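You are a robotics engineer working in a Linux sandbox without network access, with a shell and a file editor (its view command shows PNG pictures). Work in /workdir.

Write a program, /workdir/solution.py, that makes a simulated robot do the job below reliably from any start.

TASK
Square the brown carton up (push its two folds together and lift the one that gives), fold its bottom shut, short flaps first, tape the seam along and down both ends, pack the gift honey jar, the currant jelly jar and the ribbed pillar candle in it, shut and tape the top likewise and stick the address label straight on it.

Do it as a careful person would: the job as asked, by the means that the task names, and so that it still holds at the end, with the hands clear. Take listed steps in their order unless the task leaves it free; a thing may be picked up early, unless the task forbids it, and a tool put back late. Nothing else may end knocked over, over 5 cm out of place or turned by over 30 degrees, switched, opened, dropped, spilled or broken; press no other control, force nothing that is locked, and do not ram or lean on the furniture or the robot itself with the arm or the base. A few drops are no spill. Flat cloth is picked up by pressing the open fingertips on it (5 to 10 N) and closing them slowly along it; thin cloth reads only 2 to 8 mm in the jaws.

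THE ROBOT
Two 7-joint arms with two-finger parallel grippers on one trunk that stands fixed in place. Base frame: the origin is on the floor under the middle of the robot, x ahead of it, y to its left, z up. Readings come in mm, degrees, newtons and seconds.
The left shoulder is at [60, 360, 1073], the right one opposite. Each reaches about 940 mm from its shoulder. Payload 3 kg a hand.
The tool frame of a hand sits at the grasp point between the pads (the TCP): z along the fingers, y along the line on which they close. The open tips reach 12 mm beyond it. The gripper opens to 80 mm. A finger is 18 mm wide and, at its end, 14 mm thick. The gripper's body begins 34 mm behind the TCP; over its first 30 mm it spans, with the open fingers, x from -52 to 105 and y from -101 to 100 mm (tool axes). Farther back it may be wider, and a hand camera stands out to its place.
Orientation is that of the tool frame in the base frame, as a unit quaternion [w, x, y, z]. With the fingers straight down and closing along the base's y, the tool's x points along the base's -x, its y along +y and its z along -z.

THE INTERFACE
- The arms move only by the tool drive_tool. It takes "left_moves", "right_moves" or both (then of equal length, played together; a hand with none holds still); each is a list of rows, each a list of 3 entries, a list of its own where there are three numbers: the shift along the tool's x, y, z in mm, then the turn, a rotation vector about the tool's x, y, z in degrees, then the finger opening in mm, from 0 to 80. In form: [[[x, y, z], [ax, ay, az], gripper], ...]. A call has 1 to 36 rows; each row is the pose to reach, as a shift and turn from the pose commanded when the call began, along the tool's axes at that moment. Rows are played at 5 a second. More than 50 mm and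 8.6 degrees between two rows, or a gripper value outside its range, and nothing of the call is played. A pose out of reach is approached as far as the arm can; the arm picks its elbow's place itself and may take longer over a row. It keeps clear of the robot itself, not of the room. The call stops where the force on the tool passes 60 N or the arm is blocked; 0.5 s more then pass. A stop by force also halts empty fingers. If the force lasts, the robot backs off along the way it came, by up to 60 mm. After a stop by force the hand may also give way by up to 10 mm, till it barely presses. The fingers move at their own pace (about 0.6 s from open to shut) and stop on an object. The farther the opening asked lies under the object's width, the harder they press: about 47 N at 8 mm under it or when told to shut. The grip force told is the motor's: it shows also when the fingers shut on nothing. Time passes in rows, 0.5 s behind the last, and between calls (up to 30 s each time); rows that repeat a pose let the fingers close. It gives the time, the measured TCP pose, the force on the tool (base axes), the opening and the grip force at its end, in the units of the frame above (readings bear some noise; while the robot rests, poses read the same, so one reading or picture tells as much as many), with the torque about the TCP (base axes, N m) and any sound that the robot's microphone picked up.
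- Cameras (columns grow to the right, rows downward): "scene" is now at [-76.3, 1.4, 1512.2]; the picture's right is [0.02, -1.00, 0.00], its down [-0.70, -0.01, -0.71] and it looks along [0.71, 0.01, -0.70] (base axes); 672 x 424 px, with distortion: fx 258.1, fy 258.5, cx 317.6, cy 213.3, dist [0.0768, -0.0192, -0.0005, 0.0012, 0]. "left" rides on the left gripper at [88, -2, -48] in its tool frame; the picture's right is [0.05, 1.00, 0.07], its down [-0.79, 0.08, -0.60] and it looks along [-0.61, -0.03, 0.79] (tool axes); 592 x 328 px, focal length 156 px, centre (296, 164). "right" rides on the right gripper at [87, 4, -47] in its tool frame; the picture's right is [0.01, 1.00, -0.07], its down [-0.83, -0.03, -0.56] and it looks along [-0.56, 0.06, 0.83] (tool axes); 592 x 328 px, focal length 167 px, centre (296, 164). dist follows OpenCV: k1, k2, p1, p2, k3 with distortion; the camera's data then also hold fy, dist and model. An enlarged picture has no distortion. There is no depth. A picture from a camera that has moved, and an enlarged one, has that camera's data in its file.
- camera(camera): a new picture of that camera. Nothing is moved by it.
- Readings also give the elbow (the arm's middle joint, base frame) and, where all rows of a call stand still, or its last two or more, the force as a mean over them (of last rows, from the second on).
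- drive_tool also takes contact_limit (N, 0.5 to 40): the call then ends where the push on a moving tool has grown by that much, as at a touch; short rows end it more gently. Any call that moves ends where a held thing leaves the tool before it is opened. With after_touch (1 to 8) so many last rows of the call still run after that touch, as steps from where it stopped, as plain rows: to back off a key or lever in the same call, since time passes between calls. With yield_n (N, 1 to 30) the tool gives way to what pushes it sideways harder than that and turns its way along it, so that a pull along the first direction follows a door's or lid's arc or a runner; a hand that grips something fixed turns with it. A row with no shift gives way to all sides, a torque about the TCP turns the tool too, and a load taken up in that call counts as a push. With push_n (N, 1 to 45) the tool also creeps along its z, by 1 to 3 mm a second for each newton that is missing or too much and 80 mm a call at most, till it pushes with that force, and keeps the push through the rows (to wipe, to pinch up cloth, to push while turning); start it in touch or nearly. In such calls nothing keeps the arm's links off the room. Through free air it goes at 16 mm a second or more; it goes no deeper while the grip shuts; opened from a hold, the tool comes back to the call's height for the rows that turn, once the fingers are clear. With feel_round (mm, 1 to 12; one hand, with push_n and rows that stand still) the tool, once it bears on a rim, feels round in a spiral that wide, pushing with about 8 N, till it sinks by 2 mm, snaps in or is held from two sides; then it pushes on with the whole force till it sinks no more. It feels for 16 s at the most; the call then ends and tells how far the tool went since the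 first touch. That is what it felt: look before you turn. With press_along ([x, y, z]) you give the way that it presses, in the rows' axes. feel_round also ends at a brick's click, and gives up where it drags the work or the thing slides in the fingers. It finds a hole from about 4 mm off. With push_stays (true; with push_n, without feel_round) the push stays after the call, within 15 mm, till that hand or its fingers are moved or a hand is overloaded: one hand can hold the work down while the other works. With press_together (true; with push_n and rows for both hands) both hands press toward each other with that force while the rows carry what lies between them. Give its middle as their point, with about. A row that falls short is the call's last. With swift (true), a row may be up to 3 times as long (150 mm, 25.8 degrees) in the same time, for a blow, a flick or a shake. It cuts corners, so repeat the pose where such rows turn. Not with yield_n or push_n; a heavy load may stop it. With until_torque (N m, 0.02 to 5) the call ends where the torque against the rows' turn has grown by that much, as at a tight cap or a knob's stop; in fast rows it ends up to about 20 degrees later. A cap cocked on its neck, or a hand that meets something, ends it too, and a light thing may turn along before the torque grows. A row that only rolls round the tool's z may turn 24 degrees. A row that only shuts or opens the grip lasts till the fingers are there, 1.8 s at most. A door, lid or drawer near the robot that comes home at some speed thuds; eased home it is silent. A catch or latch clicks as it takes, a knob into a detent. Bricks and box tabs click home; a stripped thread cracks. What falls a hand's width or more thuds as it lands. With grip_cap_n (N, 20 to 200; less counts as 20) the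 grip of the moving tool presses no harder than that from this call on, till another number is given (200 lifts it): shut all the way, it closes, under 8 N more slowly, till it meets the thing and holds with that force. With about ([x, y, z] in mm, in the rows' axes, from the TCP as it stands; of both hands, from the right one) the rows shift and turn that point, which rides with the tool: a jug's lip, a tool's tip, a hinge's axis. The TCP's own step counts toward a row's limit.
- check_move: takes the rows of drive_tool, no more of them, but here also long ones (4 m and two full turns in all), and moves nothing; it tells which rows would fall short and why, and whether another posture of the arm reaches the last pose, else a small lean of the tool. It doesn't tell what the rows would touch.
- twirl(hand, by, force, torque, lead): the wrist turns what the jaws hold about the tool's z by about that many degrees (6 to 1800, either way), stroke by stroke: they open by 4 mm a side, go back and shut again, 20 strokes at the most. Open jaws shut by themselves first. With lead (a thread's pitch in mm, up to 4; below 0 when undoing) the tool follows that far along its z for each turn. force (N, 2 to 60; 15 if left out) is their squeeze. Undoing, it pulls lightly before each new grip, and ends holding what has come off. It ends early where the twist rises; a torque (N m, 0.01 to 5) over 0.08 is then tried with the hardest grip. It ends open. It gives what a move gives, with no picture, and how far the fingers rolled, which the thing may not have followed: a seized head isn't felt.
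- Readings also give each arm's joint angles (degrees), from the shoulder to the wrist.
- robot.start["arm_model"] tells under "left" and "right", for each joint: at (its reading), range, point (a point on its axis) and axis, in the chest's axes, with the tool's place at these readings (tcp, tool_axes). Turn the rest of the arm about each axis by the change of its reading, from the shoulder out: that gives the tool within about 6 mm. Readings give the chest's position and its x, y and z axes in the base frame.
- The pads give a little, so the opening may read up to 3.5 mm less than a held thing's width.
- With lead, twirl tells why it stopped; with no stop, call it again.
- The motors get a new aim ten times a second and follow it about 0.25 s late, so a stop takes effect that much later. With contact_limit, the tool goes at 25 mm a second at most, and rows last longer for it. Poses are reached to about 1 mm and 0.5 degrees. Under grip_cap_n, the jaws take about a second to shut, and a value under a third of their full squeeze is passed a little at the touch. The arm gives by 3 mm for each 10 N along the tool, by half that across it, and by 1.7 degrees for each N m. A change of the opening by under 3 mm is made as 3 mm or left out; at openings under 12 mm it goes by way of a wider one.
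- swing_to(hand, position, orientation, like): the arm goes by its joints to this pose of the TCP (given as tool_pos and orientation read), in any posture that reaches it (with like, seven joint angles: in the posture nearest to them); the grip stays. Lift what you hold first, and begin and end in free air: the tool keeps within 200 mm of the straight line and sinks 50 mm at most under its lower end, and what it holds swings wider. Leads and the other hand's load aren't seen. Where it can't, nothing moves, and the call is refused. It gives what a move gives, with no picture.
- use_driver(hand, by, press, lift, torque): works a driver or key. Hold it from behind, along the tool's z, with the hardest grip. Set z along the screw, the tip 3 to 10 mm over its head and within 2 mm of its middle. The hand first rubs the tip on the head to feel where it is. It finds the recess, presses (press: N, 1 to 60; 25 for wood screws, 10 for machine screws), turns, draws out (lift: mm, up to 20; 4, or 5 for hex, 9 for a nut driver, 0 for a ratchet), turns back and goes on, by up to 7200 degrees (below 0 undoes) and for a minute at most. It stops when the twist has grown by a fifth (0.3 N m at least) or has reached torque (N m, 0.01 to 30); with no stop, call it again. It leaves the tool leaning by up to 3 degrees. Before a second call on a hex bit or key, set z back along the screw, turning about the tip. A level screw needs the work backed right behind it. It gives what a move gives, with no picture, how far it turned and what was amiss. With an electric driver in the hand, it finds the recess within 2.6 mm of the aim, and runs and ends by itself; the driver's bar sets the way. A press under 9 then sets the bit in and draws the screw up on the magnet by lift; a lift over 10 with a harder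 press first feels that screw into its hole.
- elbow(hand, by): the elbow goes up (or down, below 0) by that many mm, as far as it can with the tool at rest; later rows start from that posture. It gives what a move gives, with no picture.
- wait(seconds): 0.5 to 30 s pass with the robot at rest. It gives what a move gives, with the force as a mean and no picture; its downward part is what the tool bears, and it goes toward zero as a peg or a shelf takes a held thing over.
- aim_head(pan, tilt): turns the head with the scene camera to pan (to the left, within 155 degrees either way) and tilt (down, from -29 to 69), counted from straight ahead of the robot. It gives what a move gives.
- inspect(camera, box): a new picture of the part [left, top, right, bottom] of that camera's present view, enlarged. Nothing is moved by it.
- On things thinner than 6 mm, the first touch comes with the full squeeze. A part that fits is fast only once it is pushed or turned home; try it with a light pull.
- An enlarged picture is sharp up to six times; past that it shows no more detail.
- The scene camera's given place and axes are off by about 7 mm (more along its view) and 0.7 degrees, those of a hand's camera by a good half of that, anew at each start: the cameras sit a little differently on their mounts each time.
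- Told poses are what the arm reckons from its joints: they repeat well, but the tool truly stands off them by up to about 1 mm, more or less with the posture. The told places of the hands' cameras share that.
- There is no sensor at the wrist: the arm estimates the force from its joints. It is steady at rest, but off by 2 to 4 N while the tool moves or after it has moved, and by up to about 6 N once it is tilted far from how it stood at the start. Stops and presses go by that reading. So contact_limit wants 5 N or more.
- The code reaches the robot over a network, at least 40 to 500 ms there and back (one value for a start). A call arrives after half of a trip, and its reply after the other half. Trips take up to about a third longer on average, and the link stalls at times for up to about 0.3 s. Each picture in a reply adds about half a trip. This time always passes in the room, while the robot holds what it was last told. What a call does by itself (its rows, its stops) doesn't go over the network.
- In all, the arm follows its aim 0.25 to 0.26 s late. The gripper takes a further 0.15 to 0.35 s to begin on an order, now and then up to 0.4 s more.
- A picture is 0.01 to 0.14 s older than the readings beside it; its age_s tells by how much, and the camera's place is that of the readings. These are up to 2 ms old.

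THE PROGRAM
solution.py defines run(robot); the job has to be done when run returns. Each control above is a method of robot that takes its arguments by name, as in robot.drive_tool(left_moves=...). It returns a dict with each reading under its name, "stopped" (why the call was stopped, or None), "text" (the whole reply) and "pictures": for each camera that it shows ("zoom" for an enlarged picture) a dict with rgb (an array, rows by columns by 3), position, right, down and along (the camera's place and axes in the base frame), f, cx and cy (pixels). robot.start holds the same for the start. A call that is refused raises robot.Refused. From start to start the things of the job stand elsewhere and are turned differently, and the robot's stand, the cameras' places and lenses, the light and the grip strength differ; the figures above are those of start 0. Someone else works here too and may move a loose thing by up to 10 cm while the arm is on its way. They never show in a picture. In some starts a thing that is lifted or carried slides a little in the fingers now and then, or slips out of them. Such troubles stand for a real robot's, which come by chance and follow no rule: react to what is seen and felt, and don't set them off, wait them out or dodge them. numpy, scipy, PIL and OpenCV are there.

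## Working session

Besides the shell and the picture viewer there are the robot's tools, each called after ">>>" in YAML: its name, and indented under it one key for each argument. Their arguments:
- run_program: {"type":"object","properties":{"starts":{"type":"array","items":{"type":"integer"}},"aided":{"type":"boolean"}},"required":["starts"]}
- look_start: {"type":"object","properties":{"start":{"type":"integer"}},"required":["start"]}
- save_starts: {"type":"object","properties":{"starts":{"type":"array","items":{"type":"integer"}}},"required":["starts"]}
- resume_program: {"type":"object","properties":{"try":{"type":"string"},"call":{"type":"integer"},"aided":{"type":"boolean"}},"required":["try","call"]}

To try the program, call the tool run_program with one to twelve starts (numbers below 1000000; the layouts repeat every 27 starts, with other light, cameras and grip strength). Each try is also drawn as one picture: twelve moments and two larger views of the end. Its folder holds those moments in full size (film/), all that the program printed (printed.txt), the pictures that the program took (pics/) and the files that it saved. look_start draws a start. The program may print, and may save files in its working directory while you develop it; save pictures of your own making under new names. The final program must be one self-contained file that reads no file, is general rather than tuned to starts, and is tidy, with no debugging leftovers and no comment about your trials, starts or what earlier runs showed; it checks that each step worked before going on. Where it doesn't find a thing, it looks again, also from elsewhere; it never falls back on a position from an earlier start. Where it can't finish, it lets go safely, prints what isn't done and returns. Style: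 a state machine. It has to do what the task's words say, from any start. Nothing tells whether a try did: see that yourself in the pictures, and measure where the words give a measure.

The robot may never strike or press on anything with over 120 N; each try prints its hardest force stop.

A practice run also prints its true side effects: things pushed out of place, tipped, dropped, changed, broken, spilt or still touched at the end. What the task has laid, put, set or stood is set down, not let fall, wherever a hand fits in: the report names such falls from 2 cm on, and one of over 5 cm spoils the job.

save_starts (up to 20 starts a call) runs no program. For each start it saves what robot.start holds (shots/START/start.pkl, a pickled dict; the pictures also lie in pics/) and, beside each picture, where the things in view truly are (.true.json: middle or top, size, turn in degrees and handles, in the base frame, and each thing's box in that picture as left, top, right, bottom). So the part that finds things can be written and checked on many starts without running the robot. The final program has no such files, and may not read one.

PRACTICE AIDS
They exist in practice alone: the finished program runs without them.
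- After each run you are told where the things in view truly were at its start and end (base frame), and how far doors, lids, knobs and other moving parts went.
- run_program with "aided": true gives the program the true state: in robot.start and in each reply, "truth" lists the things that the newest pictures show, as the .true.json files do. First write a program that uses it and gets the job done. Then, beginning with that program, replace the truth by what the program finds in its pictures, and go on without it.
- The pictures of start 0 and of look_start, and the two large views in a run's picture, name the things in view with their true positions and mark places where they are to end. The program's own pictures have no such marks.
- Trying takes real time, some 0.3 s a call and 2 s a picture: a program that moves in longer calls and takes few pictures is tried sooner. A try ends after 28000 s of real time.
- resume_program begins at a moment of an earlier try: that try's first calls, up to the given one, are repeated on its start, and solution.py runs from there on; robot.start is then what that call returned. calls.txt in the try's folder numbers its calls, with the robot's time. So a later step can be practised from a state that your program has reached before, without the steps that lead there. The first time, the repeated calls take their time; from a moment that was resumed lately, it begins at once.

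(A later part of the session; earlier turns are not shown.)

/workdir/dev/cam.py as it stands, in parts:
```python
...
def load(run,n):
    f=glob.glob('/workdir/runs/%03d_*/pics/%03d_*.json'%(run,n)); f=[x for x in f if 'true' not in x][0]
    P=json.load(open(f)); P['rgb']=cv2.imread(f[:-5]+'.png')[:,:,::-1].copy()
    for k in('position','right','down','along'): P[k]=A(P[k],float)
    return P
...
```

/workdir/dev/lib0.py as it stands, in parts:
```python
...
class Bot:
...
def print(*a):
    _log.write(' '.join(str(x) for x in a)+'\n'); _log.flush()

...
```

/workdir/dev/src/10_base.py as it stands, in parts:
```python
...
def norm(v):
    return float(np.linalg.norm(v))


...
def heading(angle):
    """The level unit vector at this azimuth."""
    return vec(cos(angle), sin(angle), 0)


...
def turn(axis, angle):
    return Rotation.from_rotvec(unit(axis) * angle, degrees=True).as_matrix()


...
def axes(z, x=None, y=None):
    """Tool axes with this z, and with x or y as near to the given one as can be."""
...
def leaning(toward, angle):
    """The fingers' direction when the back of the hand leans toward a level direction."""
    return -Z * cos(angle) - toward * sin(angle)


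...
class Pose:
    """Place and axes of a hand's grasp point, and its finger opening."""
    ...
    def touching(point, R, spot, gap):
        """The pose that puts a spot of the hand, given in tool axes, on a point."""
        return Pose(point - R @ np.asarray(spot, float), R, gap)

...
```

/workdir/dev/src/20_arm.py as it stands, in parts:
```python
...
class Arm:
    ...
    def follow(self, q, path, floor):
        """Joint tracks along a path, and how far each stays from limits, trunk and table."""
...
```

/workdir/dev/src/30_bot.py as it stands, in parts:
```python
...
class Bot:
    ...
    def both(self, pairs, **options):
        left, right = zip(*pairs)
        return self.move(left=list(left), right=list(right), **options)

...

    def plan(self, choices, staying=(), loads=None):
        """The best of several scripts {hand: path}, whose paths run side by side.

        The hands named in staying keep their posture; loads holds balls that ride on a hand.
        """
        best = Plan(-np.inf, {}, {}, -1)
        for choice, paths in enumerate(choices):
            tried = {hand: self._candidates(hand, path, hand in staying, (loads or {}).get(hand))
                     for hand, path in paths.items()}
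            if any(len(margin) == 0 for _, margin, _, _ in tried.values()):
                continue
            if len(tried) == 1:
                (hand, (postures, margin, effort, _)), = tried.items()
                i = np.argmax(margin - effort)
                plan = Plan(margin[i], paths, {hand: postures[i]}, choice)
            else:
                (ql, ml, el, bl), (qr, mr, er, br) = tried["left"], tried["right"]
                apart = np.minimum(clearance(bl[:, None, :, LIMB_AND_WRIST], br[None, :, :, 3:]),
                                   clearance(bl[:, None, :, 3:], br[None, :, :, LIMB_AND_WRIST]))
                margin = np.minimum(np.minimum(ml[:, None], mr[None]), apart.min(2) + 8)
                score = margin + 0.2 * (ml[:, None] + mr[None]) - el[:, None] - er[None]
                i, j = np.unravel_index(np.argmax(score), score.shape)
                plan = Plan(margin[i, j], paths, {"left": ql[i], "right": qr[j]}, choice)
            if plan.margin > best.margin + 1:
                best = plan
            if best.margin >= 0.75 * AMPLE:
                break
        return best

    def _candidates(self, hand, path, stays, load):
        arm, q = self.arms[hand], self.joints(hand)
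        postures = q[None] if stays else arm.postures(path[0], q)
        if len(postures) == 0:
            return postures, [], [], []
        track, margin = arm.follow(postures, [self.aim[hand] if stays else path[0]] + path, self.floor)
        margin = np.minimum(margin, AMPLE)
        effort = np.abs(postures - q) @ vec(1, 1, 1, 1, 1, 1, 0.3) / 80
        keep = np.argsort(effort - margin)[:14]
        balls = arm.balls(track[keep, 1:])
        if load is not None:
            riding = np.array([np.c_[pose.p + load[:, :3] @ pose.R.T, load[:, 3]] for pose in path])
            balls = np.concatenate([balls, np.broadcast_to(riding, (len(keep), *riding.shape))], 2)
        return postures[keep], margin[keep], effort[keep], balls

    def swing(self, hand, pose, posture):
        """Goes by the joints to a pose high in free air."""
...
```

```bash
cd /workdir/dev/src
cat > 50_scripts.py <<'E'


# ---------------------------------------------------------------- the carton and the hands on it
# A script is a dict of named parts; a part is a list of (left pose, right pose), None holding still.

CARD = 3.7
HALF_LENGTH, HALF_WIDTH = 113.6, 83.0
SHORT_HINGE, LONG_HINGE = (110.0, 44.0), (79.6, 48.0)
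FLAP = 82.0
LID = 51.5
ON_FLAPS, ON_BOTTOM = 128.0, 51.7
FINGER_END, FINGER_HALF_WIDTH, FINGER_THICKNESS = 12.0, 9.0, 14.0
SPREAD = -72.0


@dataclass(frozen=True, eq=False)
class Box:
    """The standing carton: the middle of its walls, and the way its seam runs (u, away from the robot)."""
    c: np.ndarray
    yaw: float

    @property
    def u(self):
        return heading(self.yaw)

    @property
    def v(self):
        return heading(self.yaw + 90)

    def at(self, along=0.0, across=0.0, up=0.0):
        return self.c + self.u * along + self.v * across + Z * up

    def on_flap(self, out, hinge, angle, reach, face=CARD, aside=0.0):
        """A point of the upper flap on the side out, when it is folded inward by angle."""
        along = Z * cos(angle) - out * sin(angle)
        outer = out * cos(angle) + Z * sin(angle)
        return self.c + out * hinge[0] + Z * hinge[1] + along * reach + outer * face + self.u * aside


def lanes(script):
    """The paths of the two hands through a whole script, side by side."""
    pairs = [pair for part in script.values() for pair in part]
    paths = {}
    for hand, poses in zip(HANDS, zip(*pairs)):
        last = next((pose for pose in poses if pose), None)
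        if last:
            paths[hand] = [last := pose or last for pose in poses]
    return paths


def lefts(poses):
    return [(pose, None) for pose in poses]


def rights(poses):
    return [(None, pose) for pose in poses]


def pusher(point, out, lean, side, gap=80.0):
    """An open hand outside a flap, its inner finger on a point; side picks where the camera is."""
    R = axes(leaning(out, lean), y=out * side)
    return Pose.touching(point, R, (0, -side * (gap / 2 + FINGER_THICKNESS), FINGER_END), gap)


def spread_script(box):
    """Shut fingers go down inside the long flaps and bend them out, so that a hand fits between."""
    def pair(angle, lift=0.0, back=0.0):
        return tuple(Pose.touching(box.on_flap(out, LONG_HINGE, angle, 60, face=0), axes(-Z, x=out),
                                   (FINGER_HALF_WIDTH, 0, FINGER_END), 0).by(Z * lift - out * back)
                     for out in (box.v, -box.v))
    return {"approach": [pair(8, 130), pair(8, 40)],
            "bend": [pair(8)] + [pair(-angle) for angle in range(0, 121, 15)],
            "leave": [pair(-95), pair(-70), pair(-45), pair(-30, 40), pair(-30, 130)]}


def short_flaps_script(box, sides, furthest):
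    """Two hands crease both short flaps inward at once."""
    def pair(angle, reach, gap=80, lift=0.0, back=0.0, lean=8):
        return tuple(pusher(box.on_flap(out, SHORT_HINGE, angle, reach), out, lean, side, gap)
                     .by(Z * lift + out * back) for out, side in zip((-box.u, box.u), sides))
    return {"approach": [pair(0, 58, 0, 120, 22, 0), pair(0, 58, 0, 0, 22, 0)],
            "fold": [pair(0, 58, 0, lean=0), pair(15, 56, 20, lean=4), pair(30, 55, 50), pair(45, 55),
                     pair(60, 52), pair(75, 48), pair(90, 48), pair(furthest, 48)],
            "leave": [pair(80, 48), pair(60, 48), pair(40, 50), pair(40, 50, 80, 60, 10),
                      pair(40, 50, 80, 130, 10)]}


def long_flaps_script(box, sides):
    """The right hand keeps the short flaps down; the long ones follow; the left ends holding both."""
    def folder(out, side, aside):
        def pose(angle, reach, lean, sink=0.0, back=0.0):
            point = box.on_flap(out, LONG_HINGE, angle, reach, aside=aside)
            return pusher(point, out, lean, side).by(out * back - Z * sink)
        return pose

    def sweep(pose):
        return [pose(angle, FLAP, 0, 10) for angle in (SPREAD, -60, -45, -30)] + [
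            pose(-15, 70, 4), pose(0, 68, 8), pose(10, 66, 8), pose(20, 64, 8), pose(35, 58, 15),
            pose(50, 50, 22), pose(70, 44, 22)]

    def fork(angle, gap, lift=0.0):
        point = box.on_flap(box.v, LONG_HINGE, angle, 62, aside=-85) - box.v * gap / 2
        return Pose.touching(point, axes(leaning(-box.u, 8), x=-box.u), (0, 0, FINGER_END), gap).up(lift + 1.2)

    far, near = folder(box.v, sides[0], 0), folder(-box.v, sides[1], 60)
    keeper = Pose(box.at(0, -45, LONG_HINGE[1] + 8), axes(leaning(-box.v, 8), x=-box.v), 76)
    return {
        "approach": [(far(SPREAD, FLAP, 0, -130, 22), keeper.up(150)), (far(SPREAD, FLAP, 0, 10, 22), keeper.up(65))],
        "keep": rights([keeper]),
        "far": lefts(sweep(far)),
        "press far": [(far(80, 45, 22), keeper.up(30)), (far(90, 45, 22), keeper.up(120)), (far(90, 45, 22, 5), None)],
        "change": rights([keeper.up(130).by(-box.v * 60), near(SPREAD, FLAP, 0, -90, 22), near(SPREAD, FLAP, 0, 10, 22)]),
        "near": rights(sweep(near) + [near(90, 40, 22), near(90, 40, 22, 5)]),
        "release": lefts([far(70, 50, 22), far(45, 60, 22), far(20, 70, 22, -10), far(20, 70, 22, -40, 10),
                          fork(15, 60, 50)]),
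        "fork": lefts([fork(15, 60), fork(30, 60), fork(45, 50), fork(60, 36), fork(75, 36), fork(90, 36),
                       fork(90, 36, -6)]),
        "leave": rights([near(90, 40, 22, -80, 40), near(90, 40, 0, -160, 120)])}


def clamp_pair(middle, v, radial, half, tilt, gap=36.0):
    """Both hands with their fingertips on the long walls, their backs leaning along radial."""
    poses = []
    for inward in (-v, v):
        R = axes(inward * cos(tilt) - radial * sin(tilt), x=-radial * cos(tilt) - inward * sin(tilt))
        poses.append(Pose.touching(middle - inward * half, R, (-FINGER_HALF_WIDTH, 0, FINGER_END), gap))
    return tuple(poses)


def quarter_turn_script(start, end, lean, way, lift, tilt=42):
    """Both hands clamp the carton at start and roll it a quarter turn about v, on to end."""
    def pair(share, half, height=0.0):
        box = Box(start.c + (end.c - start.c) * share + Z * height, start.yaw + (end.yaw - start.yaw) * share)
        radial = turn(box.v, way * (90 * share - lean)) @ Z
        return clamp_pair(box.c, box.v, radial, half, tilt)
    wide, tight = HALF_WIDTH + 25, HALF_WIDTH - 4
    return {"approach": [pair(0, wide + 20, 230), pair(0, wide)],
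            "clamp": [pair(0, tight)],
            "roll": [pair(0, tight, 20)] + [pair(share, tight, lift) for share in (0.25, 0.5, 0.75)]
                    + [pair(1, tight, 20)],
            "set down": [pair(1, tight)],
            "open": [pair(1, wide)],
            "leave": [pair(1, wide + 20, 230)]}


# ---------------------------------------------------------------- the tape gun
# Its axes: x from the handle to the roller, y toward the roll, z up as it lies.

ROLLER = vec(142, -54, 0)
ROLLER_RADIUS = 12.0
GUN_GRASP = vec(-55, -18, 0)
GUN_TO_TOOL = np.diag([-1.0, 1.0, -1.0])
GUN_BALLS = np.array([[*GUN_TO_TOOL @ (vec(x, y, 0) - GUN_GRASP), radius]
                      for x, y, radius in ((-135, -18, 22), (-95, -18, 22), (37, 8, 58), (105, -35, 35))])
TAPE_DOWN = 52.0


def gun_pose(roller, travel, pitch):
    """The right hand that holds the gun's roller at a point, its handle pitched ahead from upright."""
    x = -Z * cos(pitch) - travel * sin(pitch)
    y = -travel * cos(pitch) + Z * sin(pitch)
    gun = np.column_stack([x, y, np.cross(x, y)])
    return Pose(roller + gun @ (GUN_GRASP - ROLLER), gun @ GUN_TO_TOOL, 0)


def brace_pose(box, kind):
    """The left hand pressing on the far long flap, clear of the gun's way."""
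    point = box.at(-20, 56, LID)
    if kind == 0:
        return Pose.touching(point, axes(leaning(box.v, 28), x=box.v), (FINGER_HALF_WIDTH, 0, FINGER_END), 50)
    return pusher(point, box.v, 30, kind, 40)


def tape_script(box, fork, kind, first=0):
    """The taping pass in outline, from the far end wall over the lid to the near one."""
    def gun(along, up, pitch):
        return gun_pose(box.at(along, 0, LID + up), -box.u, pitch)
    end = HALF_LENGTH + ROLLER_RADIUS
    brace = brace_pose(box, kind)
    return {"start": rights([gun(end + 30, 90, first), gun(end + 30, -TAPE_DOWN, first), gun(end, -TAPE_DOWN, first),
                             gun(end, 12, first), gun(70, 12, 0)]),
            "change": lefts([fork.up(45), fork.up(60).by(box.v * 90), brace.up(45), brace]),
            "finish": rights([gun(0, 12, 10), gun(-60, 12, 35), gun(-end, 12, 55), gun(-end, -TAPE_DOWN, 55),
                              gun(-end, -TAPE_DOWN, 35), gun(-end - 30, -TAPE_DOWN, 35), gun(-end - 30, 50, 35)])}
E
cd /workdir/dev; cat > off.py <<'E'
"""offline: the program's own planner on a fake robot"""
import glob,pickle,sys,time,itertools,warnings
exec(''.join(open(f).read() for f in sorted(glob.glob('/workdir/dev/src/*.py'))))
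np.set_printoptions(suppress=True,precision=0,linewidth=200)
class Fake:
    Refused=KeyError
    def __init__(s,n=9): s.start=pickle.load(open(f'/workdir/shots/{n}/start.pkl','rb'))
bot=Bot(Fake()); zt=740; bot.floor=zt+70
SIDES=list(itertools.product((1,-1),repeat=2))
def each(scripts,**k): return [int(bot.plan([lanes(s)],**k).margin) if bot.plan([lanes(s)],**k).margin>-1e9 else -999 for s in scripts]
def m(s,**k): return int(max(-99,bot.plan([lanes(s)],**k).margin))
E
cat > t3.py <<'E'
from off import *
from multiprocessing import Pool
def f(a):
    x,y,yaw=a; out=f'{x} {y} {yaw}:'
    for h in(ON_FLAPS,ON_BOTTOM):
        b=Box(vec(x,y,zt+h),yaw)
        out+=f' || sp {m(spread_script(b))} sh {max(m(short_flaps_script(b,s,105)) for s in SIDES)} lg {[m(long_flaps_script(b,s)) for s in SIDES]}'
        fork=long_flaps_script(b,(1,1))['fork'][-1][0]
        out+=f' tp {[m(tape_script(b,fork,k),loads={"right":GUN_BALLS}) for k in(0,1,-1)]}'
    a=Box(vec(x,y,zt+128),yaw); b=Box(vec(x,y,zt+113.6),yaw); c=Box(vec(x,y,zt+72),yaw)
    out+=f' q {[m(quarter_turn_script(a,b,45,w,60)) for w in(1,-1)]} {[m(quarter_turn_script(b,c,55,w,60)) for w in(1,-1)]}'
    return out
t=time.time()
with Pool(2) as p:
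    for r in p.imap(f,[(x,y,yaw) for yaw in(-20,-30) for x,y in((660,-100),(660,-170),(660,-240),(690,-170),(630,-170))]): print(r)
print(time.time()-t)
E
python t3.py
```

```text
660 -100 -20: || sp 22 sh -99 lg [22, 22, 22, 22] tp [21, 21, 21] || sp 22 sh 3 lg [22, 22, 22, 22] tp [22, 22, 22] q [-45, -99] [-16, -99]
660 -170 -20: || sp -99 sh -4 lg [22, 22, 22, 22] tp [16, 16, 16] || sp 13 sh 21 lg [22, 22, 22, 22] tp [17, 17, 17] q [-59, -99] [-39, -99]
660 -240 -20: || sp -99 sh 7 lg [-99, -99, -99, -99] tp [9, 9, 9] || sp -99 sh 22 lg [16, 16, 16, 16] tp [11, 11, 11] q [-83, -99] [-61, -99]
690 -170 -20: || sp -99 sh -99 lg [0, 0, 0, 0] tp [20, 20, 20] || sp -99 sh -15 lg [22, 22, 22, 22] tp [22, 22, 22] q [-86, -99] [-69, -99]
630 -170 -20: || sp 12 sh 22 lg [22, 22, 22, 22] tp [11, 11, 11] || sp 22 sh 22 lg [22, 22, 22, 22] tp [12, 12, 12] q [-35, -99] [-7, -99]
660 -100 -30: || sp 18 sh 0 lg [20, 20, 20, 20] tp [5, 5, 5] || sp 22 sh 22 lg [22, 22, 22, 22] tp [9, 9, 9] q [-94, -99] [-69, -99]
660 -170 -30: || sp -99 sh 18 lg [-99, -99, -99, -99] tp [16, 16, 16] || sp -99 sh 22 lg [13, 13, 13, 13] tp [18, 18, 18] q [-99, -99] [-90, -99]
660 -240 -30: || sp -99 sh 22 lg [-99, -99, -99, -99] tp [2, 11, 11] || sp -99 sh 22 lg [-99, -99, -99, -99] tp [10, 12, 12] q [-99, -99] [-99, -99]
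690 -170 -30: || sp -99 sh -18 lg [-99, -99, -99, -99] tp [19, 19, 19] || sp -99 sh 7 lg [-99, -99, -99, -99] tp [22, 20, 20] q [-99, -99] [-99, -99]
630 -170 -30: || sp -99 sh 22 lg [20, 20, 20, 20] tp [11, 11, 11] || sp 22 sh 22 lg [22, 22, 22, 22] tp [14, 14, 14] q [-84, -99] [-62, -99]
27.44846272468567
```

```bash
cd /workdir/dev/src
python - <<'E'
import re
s=open('30_bot.py').read()
s=s.replace('''    def plan(self, choices, staying=(), loads=None):
        """The best of several scripts {hand: path}, whose paths run side by side.
''','''    def aloft(self, hand, pose):
        """A pose above this one and nearer to the shoulder, from where the arm can swing."""
        shoulder = self.arms[hand].points[1]
        out = (pose.p - shoulder) * vec(1, 1, 0)
        p = pose.p - out * max(0.0, 1 - 620 / norm(out))
        return replace(pose, p=vec(p[0], p[1], max(p[2], self.floor + 270)))

    def plan(self, choices, staying=(), loads=None):
        """The best of several ways {hand: path}, whose paths run side by side.
''')
s=s.replace('''        for choice, paths in enumerate(choices):
''','''        for choice, paths in enumerate(choices):
            paths = {hand: [self.aim[hand] if hand in staying else self.aloft(hand, path[0])] + path
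                     for hand, path in paths.items()}
''')
s=s.replace('''arm.follow(postures, [self.aim[hand] if stays else path[0]] + path, self.floor)''','''arm.follow(postures, path, self.floor)''')
s=s.replace("track[keep, 1:]","track[keep]")
open('30_bot.py','w').write(s)
s=open('50_scripts.py').read()
s=s.replace('''def pusher(point, out, lean, side, gap=80.0):
    """An open hand outside a flap, its inner finger on a point; side picks where the camera is."""
    R = axes(leaning(out, lean), y=out * side)
    return Pose.touching(point, R, (0, -side * (gap / 2 + FINGER_THICKNESS), FINGER_END), gap)
''','''def pusher(point, out, lean, side, gap=80.0, pitch=0.0):
    """An open hand outside a flap, its inner finger on a point.

    The hand leans outward by lean and is turned about out by pitch; side picks where its camera is.
    """
    R = turn(out, pitch) @ axes(leaning(out, lean), y=out * side)
    corner = FINGER_HALF_WIDTH * min(1.0, abs(pitch) / 10) * -np.sign(R[2, 0])
    return Pose.touching(point, R, (corner, -side * (gap / 2 + FINGER_THICKNESS), FINGER_END), gap)
''')
s=s.replace('''def spread_script(box):''','''def spread_script(box, aside, pitch):''')
s=s.replace('''        return tuple(Pose.touching(box.on_flap(out, LONG_HINGE, angle, 60, face=0), axes(-Z, x=out),
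                                   (FINGER_HALF_WIDTH, 0, FINGER_END), 0).by(Z * lift - out * back)
                     for out in (box.v, -box.v))
    return {"approach": [pair(8, 130), pair(8, 40)],
            "bend": [pair(8)] + [pair(-angle) for angle in range(0, 121, 15)],
            "leave": [pair(-95), pair(-70), pair(-45), pair(-30, 40), pair(-30, 130)]}''','''        return tuple(Pose.touching(box.on_flap(out, LONG_HINGE, angle, 60, 0, aside),
                                   axes(leaning(-box.u, pitch * min(1, 0.3 - angle / 45) * (out @ box.v > 0)), x=out),
                                   (FINGER_HALF_WIDTH, 0, FINGER_END), 0).by(Z * lift - out * back)
                     for out in (box.v, -box.v))
    return {"approach": [pair(8, 50)],
            "bend": [pair(8)] + [pair(-angle) for angle in range(0, 121, 15)],
            "leave": [pair(-95), pair(-70), pair(-45), pair(-30, 50)]}''')
s=s.replace('''[pair(0, 58, 0, 120, 22, 0), pair(0, 58, 0, 0, 22, 0)]''','''[pair(0, 58, 0, 50, 18, 0), pair(0, 58, 0, 0, 18, 0)]''')
s=s.replace('''pair(40, 50, 80, 60, 10),
                      pair(40, 50, 80, 130, 10)]''','''pair(40, 50, 80, 70, 0)]''')
s=s.replace('''def long_flaps_script(box, sides):''','''def long_flaps_script(box, sides, pitch):''')
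s=s.replace('''def folder(out, side, aside):''','''def folder(out, side, aside, pitch):''')
s=s.replace('''return pusher(point, out, lean, side).by''','''return pusher(point, out, lean, side, pitch=pitch).by''')
s=s.replace('''folder(box.v, sides[0], 0), folder(-box.v, sides[1], 60)''','''folder(box.v, sides[0], -25, -pitch), folder(-box.v, sides[1], 60, 0)''')
s=s.replace('''far(SPREAD, FLAP, 0, -130, 22), keeper.up(150)''','''far(SPREAD, FLAP, 0, -60, 22), keeper.up(100)''')
s=s.replace("wide + 20, 230","wide + 20, 120")
open('50_scripts.py','w').write(s)
E
cd /workdir/dev; cat > t3.py <<'E'
from off import *
from multiprocessing import Pool
def f(a):
    x,y,yaw=a; out=f'{x} {y} {yaw}:'
    for h in(ON_FLAPS,):
        b=Box(vec(x,y,zt+h),yaw)
        out+=f' || sp {[m(spread_script(b,a,p)) for a,p in((0,0),(-40,0),(-40,15))]} sh {max(m(short_flaps_script(b,s,105)) for s in SIDES)} lg {[m(long_flaps_script(b,(1,1),p)) for p in(0,15)]}'
    a=Box(vec(x,y,zt+128),yaw); b=Box(vec(x,y,zt+113.6),yaw); c=Box(vec(x,y,zt+60),yaw)
    out+=f' q {[m(quarter_turn_script(a,b,l,1,60,t)) for t in(25,42) for l in(60,80)]} {[m(quarter_turn_script(b,c,l,1,60,t)) for t in(25,42) for l in(60,80)]}'
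    return out
t=time.time()
with Pool(2) as p:
    for r in p.imap(f,[(x,y,yaw) for yaw in(-20,-28) for x,y in((685,-110),(660,-100),(670,-170),(670,-210),(640,-240),(630,-170))]): print(r)
print(time.time()-t)
E
python t3.py
```

```text
685 -110 -20: || sp [22, 22, 22] sh -20 lg [22, 22] q [-3, -16, -25, -99] [-16, -28, -32, -99]
660 -100 -20: || sp [22, 22, 22] sh 11 lg [22, 22] q [5, -14, 0, -99] [1, -21, -8, -72]
670 -170 -20: || sp [1, 22, 22] sh 17 lg [22, 22] q [-5, -35, -29, -99] [-19, -43, -35, -99]
670 -210 -20: || sp [-28, 19, 22] sh 22 lg [22, 22] q [-20, -44, -46, -99] [-32, -52, -47, -99]
640 -240 -20: || sp [-26, 21, 22] sh 22 lg [22, 22] q [-21, -39, -32, -31] [-17, -39, -39, -29]
630 -170 -20: || sp [22, 22, 22] sh 22 lg [22, 22] q [7, -23, -13, -99] [5, -35, -23, -92]
685 -110 -28: || sp [19, 22, 22] sh 0 lg [22, 22] q [-48, -19, -66, -81] [-57, -31, -66, -45]
660 -100 -28: || sp [22, 22, 22] sh 22 lg [22, 22] q [-44, -18, -58, -99] [-41, -17, -63, -99]
670 -170 -28: || sp [-53, 22, 22] sh 22 lg [22, 22] q [-51, -21, -71, -81] [-57, -43, -70, -47]
670 -210 -28: || sp [-29, 12, 19] sh 22 lg [19, 22] q [-64, -40, -86, -99] [-70, -58, -90, -73]
640 -240 -28: || sp [-30, 15, 22] sh 22 lg [22, 22] q [-48, -28, -67, -99] [-54, -51, -72, -76]
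630 -170 -28: || sp [22, 22, 22] sh 22 lg [22, 22] q [-15, -11, -48, -99] [-22, -12, -59, -99]
16.219646692276
```

```bash
cd /workdir/dev; cat > t3.py <<'E'
from off import *
from multiprocessing import Pool
bot.floor=zt+20
def one(s,h): return int(max(-99,bot.plan([{h:lanes(s)[h]}]).margin))
def f(a):
    x,y,yaw=a; out=f'{x} {y} {yaw:3d}:'
    a=Box(vec(x,y,zt+128),yaw); b=Box(vec(x,y,zt+113.6),yaw)
    for t in(25,35,50):
      out+=f' t{t}'
      for l in(30,45,60):
        s=quarter_turn_script(a,b,l,1,50,t); del s['approach'][0],s['leave']
        out+=f" {one(s,'left'):3d},{one(s,'right'):3d}"
    return out
t=time.time()
with Pool(2) as p:
    for r in p.imap(f,[(x,y,yaw) for yaw in(-20,0,15,30) for x,y in((685,-110),(670,-200),(630,-170))]): print(r)
print(time.time()-t)
E
python t3.py
```

```text
685 -110 -20: t25 -44, 22 -26, 19  -3,  6 t35 -69, 22 -45, 19 -21, -7 t50 -99, 22 -70, 17 -32,-18
670 -200 -20: t25 -54, 22 -38, 16 -20,  4 t35 -82, 22 -56, 16 -29,  5 t50 -99, 22 -86, 15 -47, -3
630 -170 -20: t25  -7, 22  16, 13  15,  9 t35 -38, 22 -11, 12  13, -9 t50 -76, 22 -42, 14  -1,-21
685 -110   0: t25  22, 22  22, 20  13, 17 t35  22, 22  22, 21   6, 13 t50 -16, 18  20, 21   2,  7
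670 -200   0: t25  22, 22  22, 22   6, 21 t35  21, 22  20, 22   2, 20 t50 -32, 20   4, 22   1, 16
630 -170   0: t25  22, 22  22, 22   6, 20 t35  22, 22  22, 22   1, 17 t50  22, 22  13, 18 -10,  9
685 -110  15: t25  22, -4  15, 20   4,  9 t35  22,-28  13, -1  -8,  8 t50  22,-60  10,-27 -25,  9
670 -200  15: t25  22, -5  10, 20 -15, 18 t35  22,-26   8,  7 -45, 17 t50  16,-52   9,-10   2, 14
630 -170  15: t25  22, 22   9, 22 -19, 21 t35  22, 21   5, 19 -55, 19 t50  18, -9  11, 14   0, 16
685 -110  30: t25   7,-76 -19,-57 -86,-37 t35   9,-90 -24,-65 -61,-40 t50   8,-99  12,-73  15,-35
670 -200  30: t25   0,-68 -63,-51 -99,-32 t35   2,-85  -9,-60   1,-31 t50  10,-99  14,-65  22,-26
630 -170  30: t25 -12,-31 -74,-16 -99,  6 t35  -9,-46  -7,-20   0,  6 t50   5,-60  13,-23  22,  6
4.364364385604858
```

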